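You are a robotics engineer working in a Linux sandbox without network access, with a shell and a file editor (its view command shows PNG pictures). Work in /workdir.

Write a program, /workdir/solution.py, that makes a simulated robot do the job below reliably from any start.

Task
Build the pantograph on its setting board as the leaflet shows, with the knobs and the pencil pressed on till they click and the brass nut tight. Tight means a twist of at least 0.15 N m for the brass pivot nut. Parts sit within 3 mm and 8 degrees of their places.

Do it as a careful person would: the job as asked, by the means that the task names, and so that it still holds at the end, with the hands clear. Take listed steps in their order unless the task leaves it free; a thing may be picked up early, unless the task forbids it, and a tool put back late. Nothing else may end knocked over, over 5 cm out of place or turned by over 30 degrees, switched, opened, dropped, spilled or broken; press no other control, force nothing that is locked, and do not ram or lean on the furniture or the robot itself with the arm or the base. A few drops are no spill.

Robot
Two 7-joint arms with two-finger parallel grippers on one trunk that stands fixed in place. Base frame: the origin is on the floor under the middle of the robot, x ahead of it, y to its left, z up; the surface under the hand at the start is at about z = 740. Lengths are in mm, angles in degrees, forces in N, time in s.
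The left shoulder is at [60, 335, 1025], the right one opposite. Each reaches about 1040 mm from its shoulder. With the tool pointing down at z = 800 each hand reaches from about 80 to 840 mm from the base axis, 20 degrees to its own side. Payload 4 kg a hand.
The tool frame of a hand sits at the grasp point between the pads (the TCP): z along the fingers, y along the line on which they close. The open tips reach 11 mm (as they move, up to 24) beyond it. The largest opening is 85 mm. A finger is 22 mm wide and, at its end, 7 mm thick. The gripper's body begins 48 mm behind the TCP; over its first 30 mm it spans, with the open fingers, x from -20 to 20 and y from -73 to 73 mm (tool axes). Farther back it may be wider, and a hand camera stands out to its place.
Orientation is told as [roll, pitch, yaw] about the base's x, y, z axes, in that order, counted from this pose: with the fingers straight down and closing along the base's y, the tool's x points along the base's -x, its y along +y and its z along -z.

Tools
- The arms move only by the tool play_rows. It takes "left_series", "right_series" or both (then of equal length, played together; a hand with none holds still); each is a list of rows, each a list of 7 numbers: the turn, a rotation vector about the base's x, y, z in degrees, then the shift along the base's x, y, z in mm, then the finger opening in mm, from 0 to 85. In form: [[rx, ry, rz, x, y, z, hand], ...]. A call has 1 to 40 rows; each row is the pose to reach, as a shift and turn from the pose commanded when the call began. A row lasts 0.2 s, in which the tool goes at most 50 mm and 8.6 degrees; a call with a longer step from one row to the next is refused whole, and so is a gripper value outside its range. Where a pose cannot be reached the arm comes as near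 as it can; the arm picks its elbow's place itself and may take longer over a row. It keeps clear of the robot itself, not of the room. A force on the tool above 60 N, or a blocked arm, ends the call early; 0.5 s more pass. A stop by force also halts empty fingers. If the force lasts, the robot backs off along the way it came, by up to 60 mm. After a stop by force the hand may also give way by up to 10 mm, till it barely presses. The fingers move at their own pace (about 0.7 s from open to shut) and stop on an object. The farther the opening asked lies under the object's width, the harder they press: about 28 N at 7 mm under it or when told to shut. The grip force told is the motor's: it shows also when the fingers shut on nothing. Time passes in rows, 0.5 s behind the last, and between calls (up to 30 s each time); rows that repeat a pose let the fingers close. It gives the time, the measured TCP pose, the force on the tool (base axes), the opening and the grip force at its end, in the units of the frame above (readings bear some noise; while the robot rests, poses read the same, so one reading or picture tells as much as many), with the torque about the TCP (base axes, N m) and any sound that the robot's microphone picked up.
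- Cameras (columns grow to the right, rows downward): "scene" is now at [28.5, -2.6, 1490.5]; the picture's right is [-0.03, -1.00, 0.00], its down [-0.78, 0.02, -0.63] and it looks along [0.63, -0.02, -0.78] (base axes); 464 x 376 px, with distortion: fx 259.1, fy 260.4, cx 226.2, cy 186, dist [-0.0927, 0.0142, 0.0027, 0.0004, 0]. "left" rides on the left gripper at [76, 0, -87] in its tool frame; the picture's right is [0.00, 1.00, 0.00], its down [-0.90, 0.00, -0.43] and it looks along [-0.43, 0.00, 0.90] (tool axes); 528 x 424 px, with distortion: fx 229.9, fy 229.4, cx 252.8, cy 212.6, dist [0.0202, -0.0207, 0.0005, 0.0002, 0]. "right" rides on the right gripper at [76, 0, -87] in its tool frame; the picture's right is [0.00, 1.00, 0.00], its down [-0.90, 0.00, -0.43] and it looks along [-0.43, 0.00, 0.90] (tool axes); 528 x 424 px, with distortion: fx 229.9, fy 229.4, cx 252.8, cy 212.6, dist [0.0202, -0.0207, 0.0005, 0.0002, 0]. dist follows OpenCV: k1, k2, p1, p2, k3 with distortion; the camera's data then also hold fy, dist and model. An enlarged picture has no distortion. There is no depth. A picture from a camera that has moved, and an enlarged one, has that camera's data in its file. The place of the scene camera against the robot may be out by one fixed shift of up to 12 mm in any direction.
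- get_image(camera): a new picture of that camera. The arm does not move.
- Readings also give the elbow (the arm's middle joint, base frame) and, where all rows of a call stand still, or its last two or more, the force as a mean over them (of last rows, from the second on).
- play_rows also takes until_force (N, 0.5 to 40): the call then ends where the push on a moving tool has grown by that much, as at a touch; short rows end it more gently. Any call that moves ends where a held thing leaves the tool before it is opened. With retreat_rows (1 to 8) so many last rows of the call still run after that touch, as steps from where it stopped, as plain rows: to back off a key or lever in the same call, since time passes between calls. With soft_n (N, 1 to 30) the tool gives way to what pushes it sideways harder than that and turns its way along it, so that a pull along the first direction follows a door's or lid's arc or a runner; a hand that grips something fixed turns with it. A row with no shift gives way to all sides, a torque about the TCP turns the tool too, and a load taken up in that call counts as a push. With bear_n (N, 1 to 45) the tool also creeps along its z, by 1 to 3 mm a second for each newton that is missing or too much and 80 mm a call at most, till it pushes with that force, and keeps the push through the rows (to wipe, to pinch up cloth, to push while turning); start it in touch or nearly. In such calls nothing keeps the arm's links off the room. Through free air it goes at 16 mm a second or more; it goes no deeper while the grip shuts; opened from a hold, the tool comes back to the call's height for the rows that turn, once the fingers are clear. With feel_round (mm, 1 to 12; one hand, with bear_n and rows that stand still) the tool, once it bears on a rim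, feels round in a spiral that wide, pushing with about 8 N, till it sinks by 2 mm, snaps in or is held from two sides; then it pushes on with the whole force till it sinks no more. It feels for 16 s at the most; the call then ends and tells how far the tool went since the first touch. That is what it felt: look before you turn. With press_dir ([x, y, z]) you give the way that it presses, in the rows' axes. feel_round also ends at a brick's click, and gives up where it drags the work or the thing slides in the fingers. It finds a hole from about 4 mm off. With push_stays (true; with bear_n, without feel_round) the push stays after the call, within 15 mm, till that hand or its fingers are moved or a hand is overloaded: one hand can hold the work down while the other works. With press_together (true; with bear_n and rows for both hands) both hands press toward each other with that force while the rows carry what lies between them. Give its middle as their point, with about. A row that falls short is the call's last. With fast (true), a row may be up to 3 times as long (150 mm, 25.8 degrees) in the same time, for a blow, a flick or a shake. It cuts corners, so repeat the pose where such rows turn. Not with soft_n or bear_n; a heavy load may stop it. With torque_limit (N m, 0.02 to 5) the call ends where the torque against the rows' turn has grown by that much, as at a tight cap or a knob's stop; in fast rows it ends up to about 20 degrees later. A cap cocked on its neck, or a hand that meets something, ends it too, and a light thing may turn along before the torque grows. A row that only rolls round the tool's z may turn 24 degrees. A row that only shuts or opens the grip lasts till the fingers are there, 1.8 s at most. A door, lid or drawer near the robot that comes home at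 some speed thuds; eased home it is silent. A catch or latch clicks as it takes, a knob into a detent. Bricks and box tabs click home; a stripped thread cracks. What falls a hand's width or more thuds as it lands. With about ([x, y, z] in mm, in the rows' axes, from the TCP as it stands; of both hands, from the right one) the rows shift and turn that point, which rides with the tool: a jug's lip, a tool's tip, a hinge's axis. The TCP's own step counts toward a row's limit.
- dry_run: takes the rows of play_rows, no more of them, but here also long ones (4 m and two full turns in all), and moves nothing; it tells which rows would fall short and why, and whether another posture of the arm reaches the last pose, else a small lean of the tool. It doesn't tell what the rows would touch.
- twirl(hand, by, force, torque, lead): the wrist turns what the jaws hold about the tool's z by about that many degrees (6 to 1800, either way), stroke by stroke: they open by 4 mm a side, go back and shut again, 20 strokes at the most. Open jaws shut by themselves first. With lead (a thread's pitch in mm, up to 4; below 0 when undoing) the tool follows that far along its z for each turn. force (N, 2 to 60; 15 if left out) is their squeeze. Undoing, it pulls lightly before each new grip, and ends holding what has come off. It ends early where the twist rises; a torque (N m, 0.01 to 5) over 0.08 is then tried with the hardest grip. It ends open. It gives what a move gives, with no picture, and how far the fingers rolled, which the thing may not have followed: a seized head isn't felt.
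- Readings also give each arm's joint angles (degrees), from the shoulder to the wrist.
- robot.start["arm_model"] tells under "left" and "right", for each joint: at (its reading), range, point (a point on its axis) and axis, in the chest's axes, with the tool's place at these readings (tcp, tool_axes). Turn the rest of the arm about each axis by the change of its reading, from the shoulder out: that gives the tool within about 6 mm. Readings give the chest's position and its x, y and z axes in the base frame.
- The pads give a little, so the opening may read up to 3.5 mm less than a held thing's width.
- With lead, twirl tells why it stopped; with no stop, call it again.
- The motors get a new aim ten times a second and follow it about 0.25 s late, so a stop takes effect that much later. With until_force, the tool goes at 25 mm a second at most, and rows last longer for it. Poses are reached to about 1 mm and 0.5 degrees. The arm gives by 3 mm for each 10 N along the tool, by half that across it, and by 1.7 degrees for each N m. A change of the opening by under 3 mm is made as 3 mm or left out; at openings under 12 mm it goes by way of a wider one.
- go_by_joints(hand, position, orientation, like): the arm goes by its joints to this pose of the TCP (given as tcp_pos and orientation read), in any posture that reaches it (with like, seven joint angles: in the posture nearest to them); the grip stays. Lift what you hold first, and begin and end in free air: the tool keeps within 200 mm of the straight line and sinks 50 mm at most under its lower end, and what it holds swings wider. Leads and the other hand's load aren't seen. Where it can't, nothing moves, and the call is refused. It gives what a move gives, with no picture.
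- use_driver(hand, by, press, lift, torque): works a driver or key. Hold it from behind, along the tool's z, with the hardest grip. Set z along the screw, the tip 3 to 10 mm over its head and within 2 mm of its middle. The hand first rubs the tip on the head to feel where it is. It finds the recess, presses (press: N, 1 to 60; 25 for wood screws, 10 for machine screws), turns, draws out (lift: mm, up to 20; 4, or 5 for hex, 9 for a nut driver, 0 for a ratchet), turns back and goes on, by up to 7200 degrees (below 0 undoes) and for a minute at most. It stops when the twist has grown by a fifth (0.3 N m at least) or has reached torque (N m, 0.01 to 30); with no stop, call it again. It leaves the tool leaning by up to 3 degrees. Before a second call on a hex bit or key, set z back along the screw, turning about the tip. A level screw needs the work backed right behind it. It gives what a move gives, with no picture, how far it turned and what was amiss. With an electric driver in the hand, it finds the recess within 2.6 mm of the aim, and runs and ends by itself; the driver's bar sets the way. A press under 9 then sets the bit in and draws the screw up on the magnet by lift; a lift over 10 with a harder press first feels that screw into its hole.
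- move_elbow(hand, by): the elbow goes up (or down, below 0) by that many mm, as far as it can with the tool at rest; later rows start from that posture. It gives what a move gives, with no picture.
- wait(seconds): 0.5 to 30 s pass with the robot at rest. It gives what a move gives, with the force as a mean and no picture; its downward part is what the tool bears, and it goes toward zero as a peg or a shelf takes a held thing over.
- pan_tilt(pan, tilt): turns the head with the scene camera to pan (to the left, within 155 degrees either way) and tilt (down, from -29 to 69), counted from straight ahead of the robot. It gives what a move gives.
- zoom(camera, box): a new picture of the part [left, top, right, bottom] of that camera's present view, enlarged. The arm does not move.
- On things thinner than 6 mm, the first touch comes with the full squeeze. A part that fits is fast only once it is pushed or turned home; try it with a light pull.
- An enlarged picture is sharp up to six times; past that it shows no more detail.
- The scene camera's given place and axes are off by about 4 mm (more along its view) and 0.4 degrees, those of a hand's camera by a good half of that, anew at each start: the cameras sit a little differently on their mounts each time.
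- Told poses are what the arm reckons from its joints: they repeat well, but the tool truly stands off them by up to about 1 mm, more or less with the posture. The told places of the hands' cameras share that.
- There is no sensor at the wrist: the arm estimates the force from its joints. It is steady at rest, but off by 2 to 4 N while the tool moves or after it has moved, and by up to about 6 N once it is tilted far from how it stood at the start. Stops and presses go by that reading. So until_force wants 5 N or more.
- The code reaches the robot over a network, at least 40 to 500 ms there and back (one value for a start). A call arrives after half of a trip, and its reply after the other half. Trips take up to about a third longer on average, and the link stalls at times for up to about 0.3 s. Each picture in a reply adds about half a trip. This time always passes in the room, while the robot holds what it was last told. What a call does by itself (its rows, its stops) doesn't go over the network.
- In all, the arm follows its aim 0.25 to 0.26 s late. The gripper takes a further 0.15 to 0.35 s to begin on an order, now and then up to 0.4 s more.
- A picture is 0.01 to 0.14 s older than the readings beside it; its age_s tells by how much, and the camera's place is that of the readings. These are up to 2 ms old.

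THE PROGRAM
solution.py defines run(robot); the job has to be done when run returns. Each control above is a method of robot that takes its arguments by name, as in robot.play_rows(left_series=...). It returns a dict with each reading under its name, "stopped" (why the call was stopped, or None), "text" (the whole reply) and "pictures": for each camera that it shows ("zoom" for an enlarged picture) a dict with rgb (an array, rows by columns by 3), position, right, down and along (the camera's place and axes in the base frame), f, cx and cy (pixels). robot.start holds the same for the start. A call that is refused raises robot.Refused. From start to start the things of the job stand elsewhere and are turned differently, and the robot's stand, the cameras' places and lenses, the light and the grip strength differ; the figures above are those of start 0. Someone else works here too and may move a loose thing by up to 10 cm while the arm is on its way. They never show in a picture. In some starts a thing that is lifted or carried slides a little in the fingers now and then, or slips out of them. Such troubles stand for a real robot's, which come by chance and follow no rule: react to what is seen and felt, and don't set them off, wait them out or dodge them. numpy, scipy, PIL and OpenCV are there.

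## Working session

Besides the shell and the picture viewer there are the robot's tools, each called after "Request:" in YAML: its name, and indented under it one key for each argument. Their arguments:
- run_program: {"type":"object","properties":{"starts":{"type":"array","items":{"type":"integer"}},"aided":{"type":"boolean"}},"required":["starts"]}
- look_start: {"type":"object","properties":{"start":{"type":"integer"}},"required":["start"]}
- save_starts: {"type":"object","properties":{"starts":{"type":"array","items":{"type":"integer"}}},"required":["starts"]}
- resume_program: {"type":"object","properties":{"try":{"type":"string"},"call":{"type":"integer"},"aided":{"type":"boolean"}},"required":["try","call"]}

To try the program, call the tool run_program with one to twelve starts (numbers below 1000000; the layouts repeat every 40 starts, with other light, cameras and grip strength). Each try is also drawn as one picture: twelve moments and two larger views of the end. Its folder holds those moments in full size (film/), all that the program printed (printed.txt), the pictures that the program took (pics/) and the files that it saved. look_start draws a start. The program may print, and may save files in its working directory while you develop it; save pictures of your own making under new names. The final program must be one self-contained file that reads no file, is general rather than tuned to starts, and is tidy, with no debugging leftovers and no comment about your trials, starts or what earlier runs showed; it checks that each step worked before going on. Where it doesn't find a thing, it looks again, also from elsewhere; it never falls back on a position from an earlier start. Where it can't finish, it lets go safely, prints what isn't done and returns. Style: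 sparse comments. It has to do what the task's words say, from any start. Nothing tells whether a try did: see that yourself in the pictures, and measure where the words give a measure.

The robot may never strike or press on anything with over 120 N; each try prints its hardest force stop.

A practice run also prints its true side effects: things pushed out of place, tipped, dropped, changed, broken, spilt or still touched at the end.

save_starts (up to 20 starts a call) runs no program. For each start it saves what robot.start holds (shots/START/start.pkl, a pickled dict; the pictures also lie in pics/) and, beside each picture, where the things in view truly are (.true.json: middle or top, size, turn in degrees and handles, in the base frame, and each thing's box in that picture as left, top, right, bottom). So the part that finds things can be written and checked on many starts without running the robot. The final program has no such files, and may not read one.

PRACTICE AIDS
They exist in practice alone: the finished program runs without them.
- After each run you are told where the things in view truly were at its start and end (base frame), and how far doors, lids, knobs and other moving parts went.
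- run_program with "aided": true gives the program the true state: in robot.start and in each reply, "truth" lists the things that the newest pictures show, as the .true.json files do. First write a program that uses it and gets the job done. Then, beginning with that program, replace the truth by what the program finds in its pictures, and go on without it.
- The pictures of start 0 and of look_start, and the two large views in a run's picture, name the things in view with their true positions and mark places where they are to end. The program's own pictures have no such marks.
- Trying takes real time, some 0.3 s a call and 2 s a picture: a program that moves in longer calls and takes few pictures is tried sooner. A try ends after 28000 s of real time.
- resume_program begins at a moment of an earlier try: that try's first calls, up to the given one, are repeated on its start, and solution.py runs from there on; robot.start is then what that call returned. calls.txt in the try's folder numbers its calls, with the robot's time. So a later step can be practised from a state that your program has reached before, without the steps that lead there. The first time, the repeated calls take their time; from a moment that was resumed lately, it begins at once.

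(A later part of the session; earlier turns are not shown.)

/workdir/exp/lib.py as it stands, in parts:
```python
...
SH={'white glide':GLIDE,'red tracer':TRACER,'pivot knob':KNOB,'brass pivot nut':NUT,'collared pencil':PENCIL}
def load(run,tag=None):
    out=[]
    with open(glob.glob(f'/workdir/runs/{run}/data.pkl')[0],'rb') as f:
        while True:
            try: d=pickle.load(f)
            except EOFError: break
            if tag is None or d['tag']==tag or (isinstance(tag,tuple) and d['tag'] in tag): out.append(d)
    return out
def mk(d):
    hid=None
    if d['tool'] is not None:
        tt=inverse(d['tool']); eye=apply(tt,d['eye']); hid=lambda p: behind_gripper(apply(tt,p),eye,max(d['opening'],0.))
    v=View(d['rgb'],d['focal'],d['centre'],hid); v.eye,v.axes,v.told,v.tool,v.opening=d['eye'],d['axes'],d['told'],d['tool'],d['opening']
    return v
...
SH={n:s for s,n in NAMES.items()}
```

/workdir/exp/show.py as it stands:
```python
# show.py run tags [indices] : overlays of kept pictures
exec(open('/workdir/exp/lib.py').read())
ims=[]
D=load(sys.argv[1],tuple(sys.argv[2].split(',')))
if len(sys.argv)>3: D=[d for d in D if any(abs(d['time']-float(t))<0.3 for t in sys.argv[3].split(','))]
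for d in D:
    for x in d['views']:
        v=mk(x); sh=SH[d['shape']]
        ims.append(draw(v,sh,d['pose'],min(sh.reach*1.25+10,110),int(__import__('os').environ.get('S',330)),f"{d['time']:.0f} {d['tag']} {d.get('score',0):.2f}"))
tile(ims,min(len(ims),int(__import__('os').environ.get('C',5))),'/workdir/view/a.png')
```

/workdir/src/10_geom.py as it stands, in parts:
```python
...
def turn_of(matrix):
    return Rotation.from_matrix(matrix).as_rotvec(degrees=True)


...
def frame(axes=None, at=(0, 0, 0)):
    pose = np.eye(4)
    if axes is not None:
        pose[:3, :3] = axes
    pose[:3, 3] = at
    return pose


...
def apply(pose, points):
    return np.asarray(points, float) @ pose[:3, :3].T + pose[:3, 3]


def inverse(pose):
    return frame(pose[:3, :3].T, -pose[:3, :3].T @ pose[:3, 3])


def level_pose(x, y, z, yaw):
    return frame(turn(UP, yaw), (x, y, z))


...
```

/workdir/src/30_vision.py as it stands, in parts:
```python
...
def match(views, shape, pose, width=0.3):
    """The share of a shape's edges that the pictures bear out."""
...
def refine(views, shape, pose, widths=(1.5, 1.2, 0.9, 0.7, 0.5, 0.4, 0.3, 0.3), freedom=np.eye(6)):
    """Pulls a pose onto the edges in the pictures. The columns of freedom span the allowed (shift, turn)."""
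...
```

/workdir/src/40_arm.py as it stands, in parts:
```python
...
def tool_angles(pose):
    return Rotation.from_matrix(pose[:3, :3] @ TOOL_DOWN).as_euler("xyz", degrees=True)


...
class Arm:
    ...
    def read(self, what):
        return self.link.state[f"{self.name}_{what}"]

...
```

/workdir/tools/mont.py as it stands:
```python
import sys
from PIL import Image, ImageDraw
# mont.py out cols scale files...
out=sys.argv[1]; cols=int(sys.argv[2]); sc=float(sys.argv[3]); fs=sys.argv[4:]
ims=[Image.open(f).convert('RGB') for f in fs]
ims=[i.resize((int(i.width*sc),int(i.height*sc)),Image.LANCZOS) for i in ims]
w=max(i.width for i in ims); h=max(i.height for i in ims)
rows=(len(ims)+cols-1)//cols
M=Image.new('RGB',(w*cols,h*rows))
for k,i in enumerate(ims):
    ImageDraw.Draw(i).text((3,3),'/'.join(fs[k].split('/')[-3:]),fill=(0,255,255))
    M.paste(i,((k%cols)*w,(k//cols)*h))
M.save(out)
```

Request:
run_program:
  starts: [0,1,2]
  aided: true

```text
start 0: the program ran to its end; ended at 375 s after 209 calls; force stops 0; side effects: pg short1 is still touched; picture: runs/011_start0/film.png
truly, at the start (base frame, mm): white glide middle [704.0, 358.0, 776.0], turned -150.0 degrees; white glide middle [773.0, 310.0, 776.0], turned -28.0 degrees; red tracer middle [532.0, 371.0, 764.0], turned 73.0 degrees; white glide middle [488.0, 371.0, 764.0], turned -18.0 degrees; plain long bar middle [620.0, 165.0, 764.0], turned -180.0 degrees; short bar middle [620.0, 230.0, 764.0], turned -180.0 degrees; pencil bar middle [620.0, -285.0, 770.0], turned -180.0 degrees; short bar middle [620.0, -350.0, 764.0], turned -180.0 degrees; pivot knob middle [453.0, -373.0, 747.0], turned 131.0 degrees; pivot knob middle [538.0, -459.0, 759.0], turned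 -115.0 degrees; pivot knob middle [521.0, -354.0, 759.0], turned 135.0 degrees; brass pivot nut middle [495.0, -169.0, 759.0], turned 80.0 degrees; collared pencil middle [745.0, -360.0, 801.0], turned -90.0 degrees; pantograph parts board middle [620.0, -60.0, 774.0], turned -90.0 degrees; setting board middle [645.0, -60.0, 776.0], turned -90.0 degrees
truly, at the end (base frame, mm): white glide middle [660.0, -130.0, 783.0], turned -165.0 degrees; white glide middle [745.0, -60.0, 783.0], turned -42.0 degrees; red tracer middle [576.0, -60.0, 783.0], turned 28.0 degrees; white glide middle [660.0, 10.0, 783.0], turned -46.0 degrees; plain long bar middle [660.0, 10.0, 788.0], turned 141.0 degrees; short bar middle [620.0, 230.0, 764.0], turned -180.0 degrees; pencil bar middle [620.0, -285.0, 770.0], turned -180.0 degrees; short bar middle [615.0, -98.0, 822.0], turned -40.0 degrees; pivot knob middle [453.0, -373.0, 747.0], turned 131.0 degrees; pivot knob middle [538.0, -459.0, 759.0], turned -115.0 degrees; pivot knob middle [521.0, -354.0, 759.0], turned 135.0 degrees; brass pivot nut middle [495.0, -169.0, 759.0], turned 80.0 degrees; collared pencil middle [745.0, -360.0, 801.0], turned -90.0 degrees; setting board middle [645.0, -60.0, 776.0], turned -90.0 degrees; pantograph parts board middle [620.0, -60.0, 774.0], turned -90.0 degrees; pantograph leaflet middle [917.0, -63.0, 873.0], turned -91.0 degrees
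the lower short bar the short bar does not go into its place

start 1: the program ran to its end; ended at 380 s after 207 calls; force stops 0; side effects: pg short1 is still touched; picture: runs/011_start1/film.png
truly, at the start (base frame, mm): white glide middle [832.0, 422.0, 751.0], turned -89.0 degrees; white glide middle [488.0, 155.0, 776.0], turned -86.0 degrees; red tracer middle [520.0, 320.0, 776.0], turned 180.0 degrees; white glide middle [710.0, 415.0, 781.0], turned -90.0 degrees; plain long bar middle [620.0, 265.0, 764.0], turned -180.0 degrees; short bar middle [620.0, 330.0, 764.0], turned -180.0 degrees; pencil bar middle [620.0, -185.0, 770.0], turned -180.0 degrees; short bar middle [620.0, -250.0, 764.0], turned -180.0 degrees; pivot knob middle [507.0, -300.0, 759.0], turned 38.0 degrees; pivot knob middle [726.0, -376.0, 759.0], turned -43.0 degrees; pivot knob middle [647.0, -373.0, 759.0], turned 120.0 degrees; pivot knob middle [765.0, -364.0, 759.0], turned -152.0 degrees; brass pivot nut middle [785.0, -316.0, 750.0], turned 117.0 degrees; collared pencil middle [745.0, -260.0, 801.0], turned -90.0 degrees; pantograph parts board middle [620.0, 40.0, 774.0], turned -90.0 degrees; setting board middle [645.0, 40.0, 776.0], turned -90.0 degrees
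truly, at the end (base frame, mm): white glide middle [660.0, -29.0, 783.0], turned -139.0 degrees; white glide middle [660.0, 110.0, 783.0], turned -86.0 degrees; red tracer middle [575.0, 41.0, 783.0], turned 146.0 degrees; white glide middle [745.0, 40.0, 783.0], turned -119.0 degrees; plain long bar middle [660.0, 110.0, 788.0], turned 141.0 degrees; short bar middle [617.0, 6.0, 788.0], turned -40.0 degrees; pencil bar middle [620.0, -185.0, 770.0], turned -180.0 degrees; short bar middle [620.0, 72.0, 824.0], turned -15.0 degrees; pivot knob middle [726.0, -376.0, 759.0], turned -43.0 degrees; pivot knob middle [647.0, -373.0, 759.0], turned 120.0 degrees; pivot knob middle [765.0, -364.0, 759.0], turned -152.0 degrees; collared pencil middle [745.0, -260.0, 801.0], turned -90.0 degrees; setting board middle [645.0, 40.0, 776.0], turned -90.0 degrees; pantograph parts board middle [620.0, 40.0, 774.0], turned -90.0 degrees; pantograph leaflet middle [920.0, 72.0, 873.0], turned -86.0 degrees
the upper short bar the right arm fell short

start 2: the program ran to its end; ended at 258 s after 160 calls; force stops 0; side effects: none; picture: runs/011_start2/film.png
truly, at the start (base frame, mm): white glide middle [783.0, 421.0, 764.0], turned -96.0 degrees; white glide middle [673.0, 466.0, 751.0], turned 175.0 degrees; red tracer middle [486.0, 120.0, 776.0], turned -150.0 degrees; white glide middle [738.0, 402.0, 776.0], turned -9.0 degrees; plain long bar middle [620.0, 215.0, 764.0], turned -180.0 degrees; short bar middle [620.0, 280.0, 764.0], turned -180.0 degrees; pencil bar middle [620.0, -235.0, 770.0], turned -180.0 degrees; short bar middle [620.0, -300.0, 764.0], turned -180.0 degrees; pivot knob middle [476.0, -111.0, 759.0], turned 17.0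 degrees; pivot knob middle [490.0, -289.0, 759.0], turned -39.0 degrees; pivot knob middle [737.0, -366.0, 759.0], turned -136.0 degrees; pivot knob middle [584.0, -476.0, 747.0], turned -75.0 degrees; brass pivot nut middle [475.0, -445.0, 753.0], turned -10.0 degrees; collared pencil middle [745.0, -310.0, 801.0], turned -90.0 degrees; setting board middle [645.0, -10.0, 776.0], turned -90.0 degrees; pantograph parts board middle [620.0, -10.0, 774.0], turned -90.0 degrees
truly, at the end (base frame, mm): white glide middle [745.0, -10.0, 783.0], turned -126.0 degrees; white glide middle [533.0, 328.0, 763.0], turned 131.0 degrees; red tracer middle [486.0, 120.0, 776.0], turned -150.0 degrees; white glide middle [660.0, 60.0, 783.0], turned -69.0 degrees; plain long bar middle [620.0, 215.0, 764.0], turned -180.0 degrees; short bar middle [620.0, 280.0, 764.0], turned -180.0 degrees; pencil bar middle [620.0, -235.0, 770.0], turned -180.0 degrees; short bar middle [620.0, -300.0, 764.0], turned -180.0 degrees; pivot knob middle [476.0, -111.0, 759.0], turned 17.0 degrees; pivot knob middle [490.0, -289.0, 759.0], turned -39.0 degrees; pivot knob middle [737.0, -366.0, 759.0], turned -136.0 degrees; pivot knob middle [584.0, -476.0, 747.0], turned -75.0 degrees; brass pivot nut middle [475.0, -445.0, 753.0], turned -10.0 degrees; collared pencil middle [745.0, -310.0, 801.0], turned -90.0 degrees; pantograph parts board middle [620.0, -10.0, 774.0], turned -90.0 degrees; setting board middle [645.0, -10.0, 776.0], turned -90.0 degrees
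the white glide in the right hole the fingers did not get the white glide
the white glide in the right hole the left arm was stopped: stopped in row 5 (left hand): the held thing left the tool; the commanded pose is now the measured one
```

```bash
cd /workdir; cat > tools/lg.sh <<'E'
#!/bin/bash
# lg.sh run from to : compact log
awk -v a=${2:-0} -v b=${3:-99999} '$1>=a && $1<=b' /workdir/runs/$1/log.txt | sed -E 's/np.float64//g; s/ +/ /g; s/\[ /[/g; s/ \]/]/g; s/\. / /g; s/\.\]/]/g' | cut -c1-${W:-230}
E
chmod +x tools/lg.sh; tools/lg.sh 011_start0 265 345; echo; tools/lg.sh 011_start1 255; echo; tools/lg.sh 011_start2 190
```

```text
 267.3 #151 above [0.13 -0.29 16.1] [0.1 0.1 0.21] [0.3 0.7 0.2]
 269.6 #152 felt [-0.17 0.41 -0.7] [-0.7 0.1 3.1]
 270.9 #153 pushed 10 [-0.17 0.41 -0.8] [-2.2 1.5 9.1] 
 274.6 #157 after [0.3 0.38 -0.72] 0.81 0.38
 274.6 #157 == the plain long bar mount left price 3.26 part [-24.47 225.71 -8.15] 0.0 pick [0 0 -179.93] place [0 0 140.48] to [14.85 70 16] 0.0 w 20.0 ((33.0), (33.0)) [-32 0 19.82]
 278.3 #159 hover [-1.23 -0.06 0] -0.09 score 0.67
 281.1 #161 at pick [0.18 -0.36 -0.43] [0.2 2.7 -1.2]
 282.5 #162 closed 20.0 27.8 [0.08 -0.36 -0.43] [0.2 2.5 -1.1]
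 285.4 #164 in hand [0.59 -0.71 1.07] 0.57 score 0.65 [0.64 0.64 0.64 0.64 0.65 0.64] width 20.0
 285.4 #164 mark [0 0 0] 0.0 1.25
 285.4 #164 mark [0.85 -0.36 0] 0.25 1.68
 285.4 #164 mark [0 0 0] 0.0 2.46
 288.2 #166 above [-0.48 -0.3 26.66] [-0.1 -0.27 -0.17] [-0.2 0.1 -0.4]
 291.1 #167 felt [0.02 -0.2 -1.54] [2.3 1.3 3.3]
 292.3 #168 pushed 10 [0.42 -0.3 -1.54] [-0.5 3.2 6.8] 
 295.9 #172 after [0.52 -0.36 0.47] 0.68 0.52
 295.9 #172 == the lower short bar mount right price 2.08 part [-25.98 -290.14 -8.57] 0.0 pick [0 0 179.93] place [0 0 140.48] to [-27.57 -35 16] 0.0 w 20.0 ((33.0), (33.0)) [0 0 19.82]
 304.6 #175 hover [-0.26 -0.13 0] 0.02 score 0.74
 307.5 #177 at pick [-0.3 -0.17 0.36] [0.1 0.2 1.3]
 309.0 #178 closed 20.0 27.9 [0.6 -0.17 0.16] [0.5 0.5 1.1]
 312.0 #180 in hand [0.84 2.24 0.38] -0.41 score 0.69 [0.23 0.23 0.5 0.36 0.23 0.35] width 20.0
 312.0 #180 SLID [0.84 2.24 0.38] -0.41
 312.0 #180 mark [0 0 0] 0.0 2.22
 312.0 #180 mark [-0.38 -0.21 0] 0.31 2.97
 319.9 #183 above [0.09 -0.26 25.96] [-0.09 0.05 0.06] [-0.41 -1.9 0.1]
 321.6 #184 > play_rows stopped in row 5 (right hand): touch 
 321.6 #184 felt [1.09 0.64 22.56] [-0.1 -0.1 1.4]
 329.5 #188 in hand [0.04 -0.23 -0.08] -0.3 score 0.67 [0.25 0.47 0.47 0.35 0.24 0.47] width 20.0
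 329.5 #188 mark [0 0 0] 0.0 2.21
 329.5 #188 mark [-0.47 -0.12 0] 0.39 2.96
 337.4 #191 above [-0.46 0.06 25.94] [-0.02 0.13 0.16] [-0 -0.3 2]
 339.2 #192 > play_rows stopped in row 5 (right hand): touch 
 339.2 #192 felt [0.34 0.56 22.54] [-0.5 -1 1.3]

 259.2 #139 hover [0.45 0.09 0] 0.04 score 0.76
 263.6 #141 at pick [0.13 0.5 0.11] [2.3 -1.3 -2.3]
 265.0 #142 closed 6.0 27.4 [0.03 0.5 0.01] [2.1 -1.1 -2.3]
 269.8 #144 in hand [-1.68 0.06 0.98] -0.04 score 0.54 [0.48 0.46 0.53 0.45 0.54 0.3] width 6.0
 269.8 #144 mark [0.27 -0.42 0] 0.96 5.0
 272.9 #146 above [-0.02 -0.46 15.08] [0.29 -0.08 -0.16] [-5 2 2.3]
 274.8 #147 felt [0.58 0.24 0.28] [-7.5 2.2 6]
 276.2 #148 pushed 10 [0.68 0.14 0.28] [-7.7 2.6 9.7] 
 280.1 #152 after [0.28 -0.84 0.86] 0.56 0.19
 280.1 #152 == the red tracer in the tracer hole mount left price 2.46 part [-125.34 279.67 4.79] 0.0 pick [0 0 165] place [0 0 135] to [-70 0 11.1] 0.0 w 22.0 ((35.0), (35.0)) [0 0 17.62]
 286.6 #154 hover [-0.1 0.07 0] 0.0 score 0.84
 291.1 #156 at pick [-0.14 -0.7 0.02] [0.3 0.1 0.9]
 292.7 #157 closed 21.6 28.4 [-0.14 -0.5 0.32] [0.3 0.2 1.1]
 296.3 #159 in hand [-0.34 -0.29 0.43] 0.73 score 0.75 [0.75 0.72 0.75 0.48 0.75 0.35] width 21.6
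 296.3 #159 mark [-0.08 -0.25 0] 0.88 5.49
 299.4 #161 above [-0.27 -0.4 16.86] [0.05 0.05 0.23] [0.1 -0.3 1.2]
 301.6 #162 felt [0.43 0 0.16] [-1.7 0.8 4.7]
 302.9 #163 pushed 10 [0.43 -0.1 0.16] [-3.8 2.2 10.5] 
 306.8 #167 after [0.15 -0.29 -0.32] 0.84 0.65
 306.8 #167 == the plain long bar mount left price 3.22 part [-25.13 225.04 -7.64] 0.0 pick [0 0 -179.96] place [0 0 140.48] to [14.85 70 16] 0.0 w 20.0 ((33.0), (33.0)) [-32 0 19.82]
 311.0 #169 hover [-0.33 0.08 0] -0.04 score 0.77
 314.2 #171 at pick [-0.59 0.84 -0.06] [-1.7 0.8 1.8]
 315.6 #172 closed 20.1 28.3 [-0.49 0.14 0.34] [-1.7 -0.3 2.7]
 318.5 #174 in hand [0.13 -0.61 0.85] 0.33 score 0.68 [0.68 0.68 0.68 0.68 0.68 0.68] width 20.1
 318.5 #174 mark [0 0 0] 0.0 1.27
 318.5 #174 mark [0.78 -0.28 0] 0.33 1.7
 318.5 #174 mark [0 0 0] 0.0 2.48
 321.5 #176 above [0.41 -0.43 26.72] [-0.1 0.04 -0.15] [-1 0.4 1.8]
 324.4 #177 felt [0.51 -0.53 -0.68] [-0.5 -1.3 1.8]
 325.8 #178 pushed 10 [0.51 -0.33 -0.68] [0 -1.4 6.9] 
 329.6 #182 after [0.24 -0.49 1.03] 0.65 0.6
 329.6 #182 == the lower short bar mount left price 1.47 part [-25.33 289.76 -7.36] 0.0 pick [0 0 -179.97] place [0 0 140.48] to [-27.57 -35 16] 0.0 w 20.0 ((33.0), (33.0)) [0 0 19.82]
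 333.3 #184 hover [0.17 0.37 0] -0.02 score 0.74
 336.5 #186 at pick [-0.11 -0.15 -0.24] [-1.2 -1.1 1.2]
 338.1 #187 closed 20.1 28.5 [-0.21 -0.05 -0.44] [-1.3 -1.1 1.2]
 341.5 #189 in hand [-1.26 -1.07 1.48] -1.46 score 0.6 [0.27 0.4 0.43 0.41 0.43 0.4] width 20.1
 341.5 #189 SLID [-1.26 -1.07 1.48] -1.46
 341.5 #189 mark [0 0 0] 0.0 2.19
 341.5 #189 mark [-0.46 -0.36 0] 0.29 2.93
 349.7 #192 above [-0.25 -0.09 26.05] [-0.05 0.1 -0.05] [-1.1 -0 0.2]
 352.2 #193 > play_rows stopped in row 8 (left hand): touch 
 352.2 #193 felt [0.45 -0.39 13.15] [-1.5 -1 2.1]
 355.0 #194 pushed 10 [0.25 -0.79 -1.05] [1.1 -2.6 4.4] 
 358.8 #198 after [-0.24 0.08 -0.63] 0.65 0.54
 358.8 #198 == the upper short bar mount right price 2.3 part [-24.95 -290.24 -8.13] 0.0 pick [0 10 179.99] place [0 10 -140.48] to [-27.57 35 24] 0.0 w 20.0 ((33.0), (33.0)) [-3.44 0 19.52]
 367.4 #201 hover [-0.06 -0.29 0] 0.0 score 0.8
 370.5 #203 at pick [-0.37 0.31 -0.84] [0.6 -0.5 -0.6]
 371.9 #204 closed 20.1 28.5 [-0.37 0.11 -0.34] [0.6 -0.7 -0.4]
 375.2 #206 in hand [0.73 -0.73 -0.44] 0.27 score 0.71 [0.23 0.38 0.23 0.23 0.38 0.38] width 20.1
 375.2 #206 mark [0 0 0] 0.0 2.18
 375.2 #206 mark [-0.05 -0.73 0] 0.47 2.61
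 380.1 #207 > play_rows {'right hand out of reach, approached as far as the arm can': 'row 17 (row 17: joint 4 at its end (1 is at the shoulder); short by 2.0 mm and 7.0 degrees)'}
 380.1 #207 TROUBLE the right arm fell short

 190.3 #116 pushed 10 [0.02 -0.1 -0.27] [-1.6 -0.2 7.4] 
 193.5 #120 after [0.34 0.09 -0.46] 0.68 0.44
 193.5 #120 == the white glide in the right hole mount left price 14.43 part [28.8 475.07 -20.47] 90.39 pick [-20.89 43.45 69.89] place [-0 -45 30] to [14.85 -70 11.1] 0.0 w 6.0 ((19.0), (19.0)) [-20.5 5.49 28.72]
 198.2 #122 hover [-0.34 1.34 0] -0.08 score 0.66
 202.1 #124 at pick [-0.04 0.27 0.15] [2 -0.6 -1.5]
 203.4 #125 > play_rows stopped in row 1 (left hand): the held thing left the tool 
 203.4 #125 closed 0.0 28.5 [0.06 -0.33 1.45] [3 0.3 -2.4]
 206.1 #127 TROUBLE the fingers did not get the white glide
 217.8 #133 examine white glide [24.07 457.94 -22.61] -> [24.03 457.17 -20.69] tilt 90.31 score 0.63
 217.8 #133 == the white glide in the right hole move left price 7.25 part [24.03 457.17 -20.69] 90.31 pick [0 -0.31 -106.81] place [0 0 -150] to [-140 320 -9.02] 90.0 w 22.0 ((35.0), (35.0)) [-22.72 0 -5.1]
 222.5 #135 hover [-0.04 -0.42 0] -0.19 score 0.74
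 226.1 #137 at pick [-0.06 0.35 -0.07] [0.2 -3.6 0.7]
 227.5 #138 closed 21.6 39.7 [-0.26 0.05 0.13] [0 -3.1 0.7]
 231.0 #140 in hand [0.81 0.21 -1.64] 0.57 score 0.69 [0.69 0.68 0.69 0.38 0.37 0.36] width 21.6
 233.5 #142 set down [-0.06 0.01 0.74] [0.1 -0.8 3.2]
 242.7 #150 examine white glide [-140.1 319.98 -8.29] -> [-139.86 318.65 -9.31] tilt 90.45 score 0.61
 242.7 #150 == the white glide in the right hole mount left price 14.68 part [-139.86 318.65 -9.31] 90.45 pick [-0 45.45 30.6] place [-0 -45 30] to [14.85 -70 11.1] 0.0 w 6.0 ((19.0), (19.0)) [-17.34 0 30.49]
 242.7 #150 reset [-41.2 31.9 -42.2 98.6 24.4 59 1.7]
 252.4 #154 hover [0.68 0.54 0] -0.26 score 0.68
 255.4 #156 at pick [0.64 -0.13 -0] [0.8 -3.4 -0.1]
 256.8 #157 closed 5.9 38.4 [0.74 -0.13 0.3] [1 -3.4 0.1]
 258.2 #158 > play_rows stopped in row 5 (left hand): the held thing left the tool 
 258.2 #158 TROUBLE the left arm was stopped: stopped in row 5 (left hand): the held thing left the tool; the commanded pose is now the measured one
```

```bash
cd /workdir; S=400 C=4 python3 exp/show.py 011_start2 hover,hand 198.2,222.5,231,252.4; cp view/a.png view/b.png; S=400 C=4 python3 exp/show.py 011_start0 hand,after 285.4,295.9,312,329.5; cp view/a.png view/c.png; python3 tools/mont.py view/a.png 1 1 view/b.png view/c.png; grep cal runs/011_start*/log.txt | cut -c1-170
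```

```text
runs/011_start0/log.txt:  37.1 #16 cal right 23 [ 0.49  0.28 -3.38 -0.12  0.38  0.06  0.93  6.88 -0.29 -0.17] [645.09 -60.88 772.29] 0.19
runs/011_start0/log.txt:  69.4 #29 cal left 20 [ 1.25  0.12 -3.21 -0.15  0.03  0.01  1.21  6.21 -0.76  0.01] [644.78 -60.21 772.76] 0.15
runs/011_start0/log.txt:  69.4 #29 cal scene 5 [ -2.26   3.06 -14.44   0.1    0.42  -0.28  -0.     0.     0.    -0.  ] [644.79 -60.21 772.76] 0.04
runs/011_start1/log.txt:  38.2 #16 cal right 20 [ 1.03 -2.07 -2.88 -0.22 -0.04  0.22 -8.65 -5.11 -0.56  0.01] [645.66  42.11 772.56] 0.13
runs/011_start1/log.txt:  71.9 #29 cal left 14 [-0.2   0.93 -4.25 -0.1  -0.06 -0.15 -8.05 -3.92 -0.17  0.03] [645.06  40.92 772.17] 0.07
runs/011_start1/log.txt:  71.9 #29 cal scene 5 [-0.67 -4.38  2.3   0.12 -0.21 -0.22  0.    0.    0.    0.  ] [645.05  40.92 772.17] 0.03
runs/011_start2/log.txt:  33.7 #16 cal right 16 [-1.07  0.63  0.4   0.02 -0.01  0.06 -7.41 -8.36 -0.2  -0.13] [644.39  -6.62 772.2 ] 0.38
runs/011_start2/log.txt:  57.2 #28 cal left 16 [-0.14  0.62 -1.63  0.07  0.   -0.2  -7.9  -5.06 -1.61  0.  ] [644.9   -9.94 773.61] 0.29
runs/011_start2/log.txt:  57.2 #28 cal scene 5 [ 0.07 -9.74  9.95 -0.09 -0.29 -0.17  0.   -0.   -0.    0.  ] [644.9   -9.94 773.61] 0.03
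```

View /workdir/view/a.png

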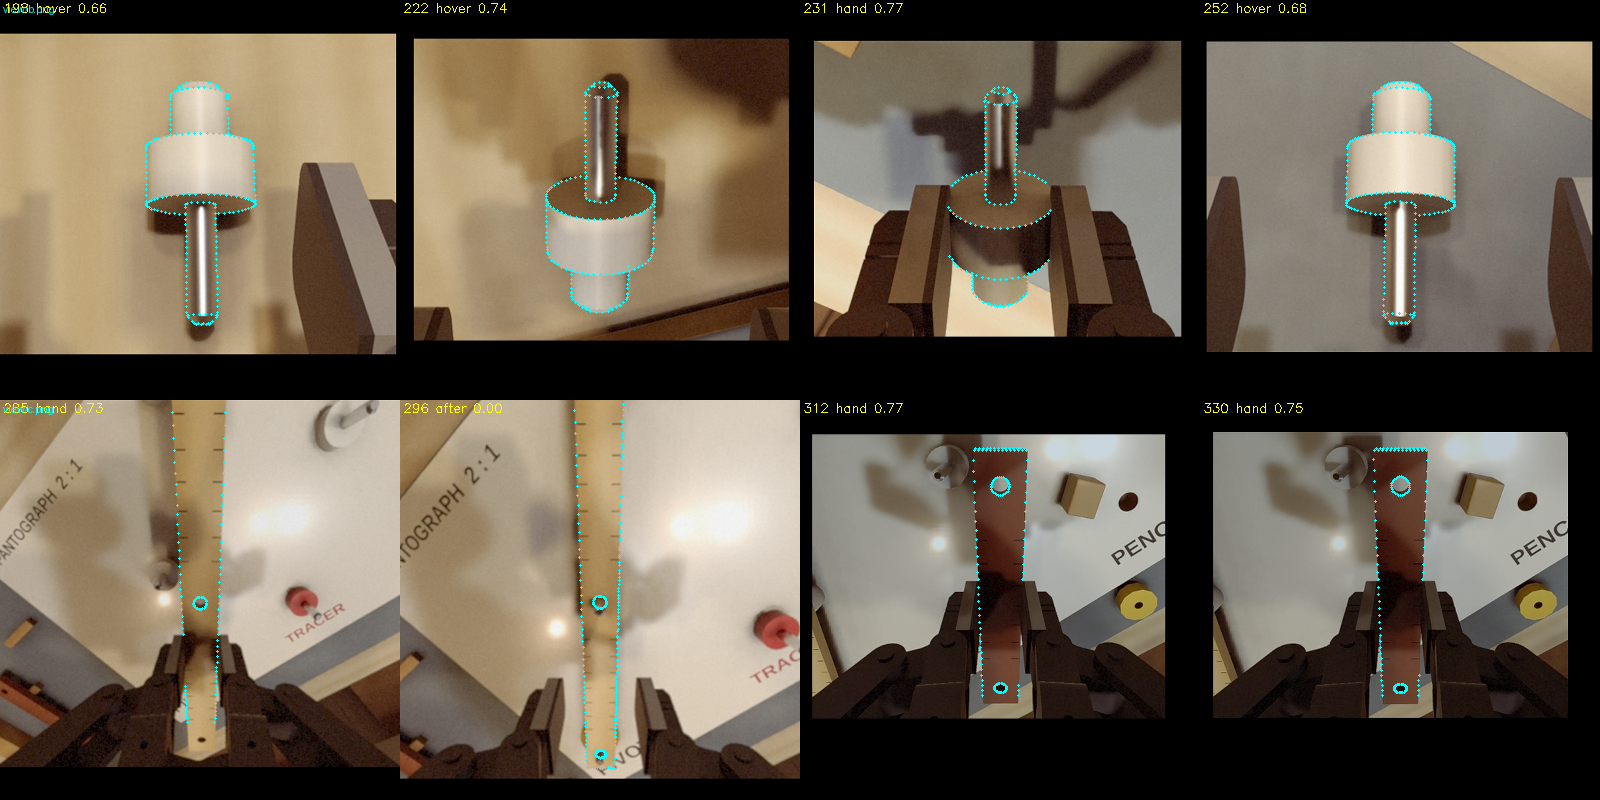

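```bash
cd /workdir; cat > exp/v6.py <<'E'
exec(open('/workdir/exp/lib.py').read())
for run in ('010_start0','011_start0','011_start1','011_start2'):
  for d in load(run,'hand'):
    sh=SH[d['shape']]; v=mk(d['views'][0]); tool=v.tool; ax=tool[:3,:3]
    F=np.block([[ax,np.zeros((3,2))],[np.zeros((3,3)),ax[:,1:3] if isinstance(sh,Bar) else ax[:,0:2]]])
    p=refine([v],sh,d['guess'],(1.2,.9,.6,.4,.3,.2,.2,.2,.2,.2),F)
    g=inverse(tool)@p
    # same with told camera
    eye=apply(inverse(tool),v.eye)
    print(run,int(d['time']),d['shape'][:9],'y',g[1,3].round(2),'rot',turn_of(p[:3,:3]@d['guess'][:3,:3].T)@ax,'d',(p-d['guess'])[:3,3]@ax,round(match([v],sh,p,.2),2),'eye',eye)
E
python3 exp/v6.py; ls runs/011_start2/pics | head -30 | tr '\n' ' '
```

```text
010_start0 161 white gli y 1.25 rot [0.74 0.28 0.02] d [-0.2   1.25 -0.03] 0.69 eye [ 76.39   0.87 -91.38]
010_start0 181 white gli y 1.09 rot [-0.89  0.12  0.  ] d [-0.84  1.09  1.37] 0.39 eye [ 76.27   1.11 -91.02]
010_start0 208 white gli y 0.1 rot [-0.41  0.63  0.  ] d [-0.51  0.1   1.32] 0.57 eye [ 76.91   1.36 -90.04]
010_start0 230 white gli y 0.05 rot [-0.41  0.62  0.  ] d [-0.41  0.05  0.74] 0.69 eye [ 76.83   1.43 -90.28]
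010_start0 254 red trace y 0.35 rot [0.08 0.31 0.  ] d [0.4  0.35 0.07] 0.76 eye [ 76.79   1.8  -89.86]
010_start0 271 red trace y 0.03 rot [-0.58  0.13  0.  ] d [-0.19  0.03  0.19] 0.78 eye [ 76.64   1.45 -89.65]
010_start0 291 plain lon y -0.61 rot [-0.   -0.09 -0.06] d [ 0.78 -0.61 -0.42] 0.69 eye [ 76.57   1.04 -90.32]
010_start0 308 plain lon y -0.19 rot [ 0.   -0.17  0.21] d [-0.69 -0.19  0.15] 0.71 eye [ 76.79   1.09 -89.89]
010_start0 329 short bar y -0.42 rot [-0.    1.38 -0.27] d [-0.08 -0.42  2.04] 0.71 eye [ 76.76   1.1  -90.37]
011_start0 185 white gli y -0.27 rot [-0.12  0.43 -0.  ] d [-0.7  -0.27  0.89] 0.65 eye [ 76.69   1.11 -90.75]
011_start0 208 white gli y -0.5 rot [-0.02  0.67 -0.  ] d [-0.64 -0.5   0.47] 0.67 eye [ 76.72   0.85 -90.92]
011_start0 231 white gli y 0.15 rot [-0.02  0.35  0.  ] d [-0.28  0.15  0.05] 0.69 eye [ 77.06   1.55 -91.13]
011_start0 239 white gli y -0.04 rot [ 0.02 -0.26 -0.  ] d [ 0.1  -0.19  0.23] 0.74 eye [ 77.04   1.32 -90.94]
011_start0 264 red trace y 0.15 rot [-0.69  0.98  0.  ] d [-1.14  0.15  1.16] 0.7 eye [ 76.59   1.59 -90.72]
011_start0 285 plain lon y -0.64 rot [-0.    0.15 -0.17] d [ 0.68 -0.64  0.8 ] 0.71 eye [ 76.8    1.   -90.69]
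011_start0 312 short bar y 2.25 rot [ 0.   -0.53 -0.07] d [0.85 2.25 0.47] 0.69 eye [ 77.12   2.13 -90.68]
011_start0 329 short bar y 2.03 rot [ 0.   -0.3  -0.16] d [ 0.07 -0.21 -0.1 ] 0.7 eye [ 77.13   1.74 -90.82]
011_start0 347 short bar y 2.0 rot [ 0.   -0.25 -0.05] d [ 0.1  -0.02 -0.22] 0.69 eye [ 77.13   1.83 -90.94]
011_start0 364 short bar y 2.06 rot [ 0.   -0.16 -0.08] d [-0.32  0.07  2.21] 0.71 eye [ 76.94   1.92 -90.68]
011_start1 191 white gli y -0.37 rot [-0.79  3.18 -0.01] d [-0.87 -0.37  0.1 ] 0.72 eye [ 77.08  -0.2  -92.15]
011_start1 213 white gli y -0.41 rot [ 0.12  0.55 -0.  ] d [-0.57 -0.41  1.04] 0.73 eye [ 76.98  -0.22 -91.94]
011_start1 238 white gli y -0.19 rot [1.71 0.28 0.  ] d [ 0.33 -0.19 -0.22] 0.63 eye [ 76.86   0.16 -92.2 ]
011_start1 269 white gli y 0.0 rot [-0.6  -0.18 -0.02] d [-1.6   0.    0.76] 0.57 eye [ 75.97  -0.14 -91.94]
011_start1 296 red trace y -0.26 rot [-0.21  0.76 -0.  ] d [-0.33 -0.26  0.42] 0.76 eye [ 77.09  -0.05 -92.44]
011_start1 318 plain lon y -0.69 rot [ 0.   -0.08  0.18] d [ 0.16 -0.69  0.7 ] 0.72 eye [ 76.98  -0.54 -92.1 ]
011_start1 341 short bar y -1.03 rot [-0.   -1.25 -0.23] d [-1.21 -1.03  1.28] 0.66 eye [ 76.19  -0.81 -92.01]
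011_start1 375 short bar y -0.74 rot [0.   0.15 0.14] d [ 0.72 -0.74 -0.33] 0.75 eye [ 79.93   0.54 -89.18]
011_start2 163 white gli y 0.08 rot [-0.02  0.66  0.  ] d [-0.54  0.08  1.64] 0.68 eye [ 76.35  -0.09 -89.51]
011_start2 184 white gli y 0.35 rot [-0.16  0.67 -0.  ] d [-0.13  0.35  0.66] 0.71 eye [ 76.54  -0.   -90.19]
011_start2 231 white gli y 0.22 rot [-18.62   0.58  -0.09] d [ 0.83  0.22 -1.67] 0.7 eye [ 76.    -0.22 -90.13]
000_left.json 000_left.png 000_right.json 000_right.png 000_scene.json 000_scene.png 006_scene.json 006_scene.png 007_zoom.json 007_zoom.png 008_zoom.json 008_zoom.png 010_zoom.json 010_zoom.png 013_zoom.json 013_zoom.png 015_zoom.json 015_zoom.png 018_zoom.json 018_zoom.png 020_zoom.json 020_zoom.png 028_zoom.json 028_zoom.png 031_zoom.json 031_zoom.png 033_zoom.json 033_zoom.png 036_zoom.json 036_zoom.png 
```

```bash
cd /workdir; cat > exp/v7.py <<'E'
exec(open('/workdir/exp/lib.py').read())
import re
run=sys.argv[1]
log=open(f'runs/{run}/log.txt').read()
def cal(n):
    m=re.search(r'cal %s \d+ \[(.*?)\]'%n,log); return np.array(m.group(1).split(),float)
C={n:frame(cv2.Rodrigues(np.radians(cal(n)[3:6]))[0],cal(n)[:3]) for n in ('left','right')}
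st=pickle.load(open(f"shots/{run.split('start')[1]}/start.pkl",'rb'))
ref=None
for d in load(run):
    for x in d['views']:
        if x['tool'] is None: continue
        cam=frame(x['axes'].T,x['eye'])
        base_y=None
        for n in C:
            b=cam@inverse(x['told']@C[n])
            if abs(b[2,2]-1)<2e-7: base_y=n,b
        if base_y is None: continue
        n,b=base_y
        M=inverse(inverse(b)@x['tool'])@x['told']
        if ref is None: ref=frame(np.array([[0,1,0],[-.9,0,-.43],[-.43,0,.9]]).T,(76,0,-87)); ref[:3,:3]=Rotation.from_matrix(ref[:3,:3]).as_matrix()
        E=M@inverse(ref)
        print(n[0],int(d['time']),d['tag'][:5],E[:3,3].round(1),turn_of(E[:3,:3]).round(2),tool_angles(x['tool']).round(0))
E
python3 exp/v7.py 011_start0 | sed -E 's/ +/ /g' | awk 'NR>14'; python3 - <<'E'
import json
print(open('/workdir/runs/011_start0/pics/010_zoom.json').read()[:700])
E
```

```text
Traceback (most recent call last):
  File "<stdin>", line 2, in <module>
FileNotFoundError: [Errno 2] No such file or directory: '/workdir/runs/011_start0/pics/010_zoom.json'
```

```bash
cd /workdir; sed -i 's/<2e-7/<2e-5/' exp/v7.py; python3 exp/v7.py 011_start0 | sed -E 's/ +/ /g' | awk 'NR>18'; f=$(ls runs/011_start0/pics/*zoom.json | sed -n 5p); head -c 700 $f
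```

```text
{"position": [606.3, -103.9, 1048.0], "right": [0.909, 0.2497, 0.3338], "down": [0.1176, -0.9218, 0.3692], "along": [0.3999, -0.2964, -0.8674], "f": 464.0, "cx": 362.3, "cy": 438.0, "age_s": 0.014}
```

```bash
cd /workdir; cat > exp/v7.py <<'E'
exec(open('/workdir/exp/lib.py').read())
run=sys.argv[1]
ref=frame(Rotation.from_matrix(np.array([[0,1,0],[-.902,0,-.431],[-.431,0,.902]]).T).as_matrix(),(76,0,-87))
import re
log=open(f'runs/{run}/log.txt').read()
B={}
for n in ('left','right'):
    m=re.search(r'cal %s \d+ \[(.*?)\] \[(.*?)\]'%n,log); B[n]=level_pose(*np.array(m.group(2).split(),float),float(m.group(1).split()[-1])*-1)
for d in load(run):
    for x in d['views']:
        if x['tool'] is None: continue
        cam=frame(x['axes'].T,x['eye'])
        e={}
        for n in B:
            c=np.array(re.search(r'cal %s \d+ \[(.*?)\]'%n,log).group(1).split(),float)
            b=x['told']@frame(cv2.Rodrigues(np.radians(c[3:6]))[0],c[:3])@inverse(cam)
            e[n]=(np.abs(b[2,:2]).max(),b)
        n=min(e,key=lambda k:e[k][0]); b=e[n][1]
        E=inverse(b@x['tool'])@x['told']@inverse(ref)
        print(n[0],int(d['time']),d['tag'][:5],E[:3,3].round(1),turn_of(E[:3,:3]).round(2),tool_angles(x['tool']).round(0))
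E
python3 exp/v7.py 011_start0 | sed -E 's/ +/ /g' | awk 'NR>20'
```

```text
r 149 exami [-0.8 1. -0.4] [-0.13 0.11 -0.04] [ 1. 10. -174.]
r 149 exami [-0.9 1.1 -0.7] [-0.08 0.02 -0.02] [ 1. 10. -174.]
r 155 exami [-0.8 1. -0.4] [-0.03 0.05 -0.01] [ 0. -0. -178.]
r 155 exami [-1. 0.7 -0.3] [-0.08 0.06 -0.04] [ 0. -0. -178.]
r 162 exami [-1.1 1.6 -0.3] [-0.02 0.03 -0.04] [ 2. 10. 179.]
r 162 exami [-0.8 1.5 -0.4] [-0.01 0.02 0.07] [ 2. 10. 179.]
r 167 exami [-0.9 1.1 -0.2] [-0.11 0.01 -0.07] [ -0. 0. 173.]
r 167 exami [-0.4 1.2 -0.5] [-0.17 0.09 0.03] [ -0. 0. 173.]
l 175 hover [ 0.1 0.3 -0.7] [-0.19 0.12 -0.05] [ 0. 15. 165.]
l 185 hand [-0.4 0. -0.7] [-0.06 0.09 -0.05] [ 0. 15. 150.]
l 195 after [ 0. -0.2 -1.4] [-0.03 0.14 0.01] [ 0. 14. 150.]
l 200 hover [-0.3 0.1 -1. ] [-0.05 0.09 0.04] [ 0. 0. -180.]
l 208 hand [-0.5 -0.2 -0.9] [-0.1 0.03 -0.05] [ -0. 0. 150.]
l 218 after [-0.4 -0.3 -0.9] [-0.09 0.11 0.04] [ 0. -1. 150.]
l 221 hover [-0.4 -0.4 -0.9] [-0.03 0.07 0.04] [ 0. 15. 150.]
l 231 hand [-0.2 0.4 -1.1] [-0.09 0.04 0. ] [ -0. 15. 135.]
l 239 hand [-0.1 0.2 -0.9] [-0.1 0.1 -0.02] [ 0. 15. 135.]
l 249 after [-0.2 -0.2 -1.1] [-0.04 0.07 -0.02] [ -0. 15. 135.]
l 254 hover [-0.1 0. -1. ] [-0.13 0.12 -0. ] [ -0. 0. 180.]
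l 264 hand [-0.6 0.5 -0.7] [-0.11 0.04 0.05] [ 0. 0. 135.]
l 274 after [-0.4 -0.1 -0.9] [-0.02 0.13 -0. ] [ 0. -1. 135.]
l 278 hover [-0.3 0. -1.1] [-0.11 0.09 -0. ] [ 0. 0. 180.]
l 285 hand [-0.3 -0.1 -0.6] [-0.03 0.14 -0.08] [ 0. -0. 141.]
l 295 after [-0.6 0. -0.7] [-0.07 0.06 0.03] [ -0. -0. 141.]
r 304 hover [-1. 1.8 -0.2] [-0.02 0.01 0.11] [ 0. -0. 180.]
r 312 hand [ 0.1 1.7 -0.4] [-0.04 0.11 0.03] [ -0. 0. 141.]
r 329 hand [ 0.1 1.5 -0.5] [-0.06 0.14 -0.08] [ -0. -0. 140.]
r 347 hand [ 0.2 1.4 -0.6] [-0.05 0.15 0.02] [ 0. 0. 140.]
r 364 hand [-0.1 1.5 -0.4] [-0.03 0.08 -0. ] [ -0. 0. 141.]
```

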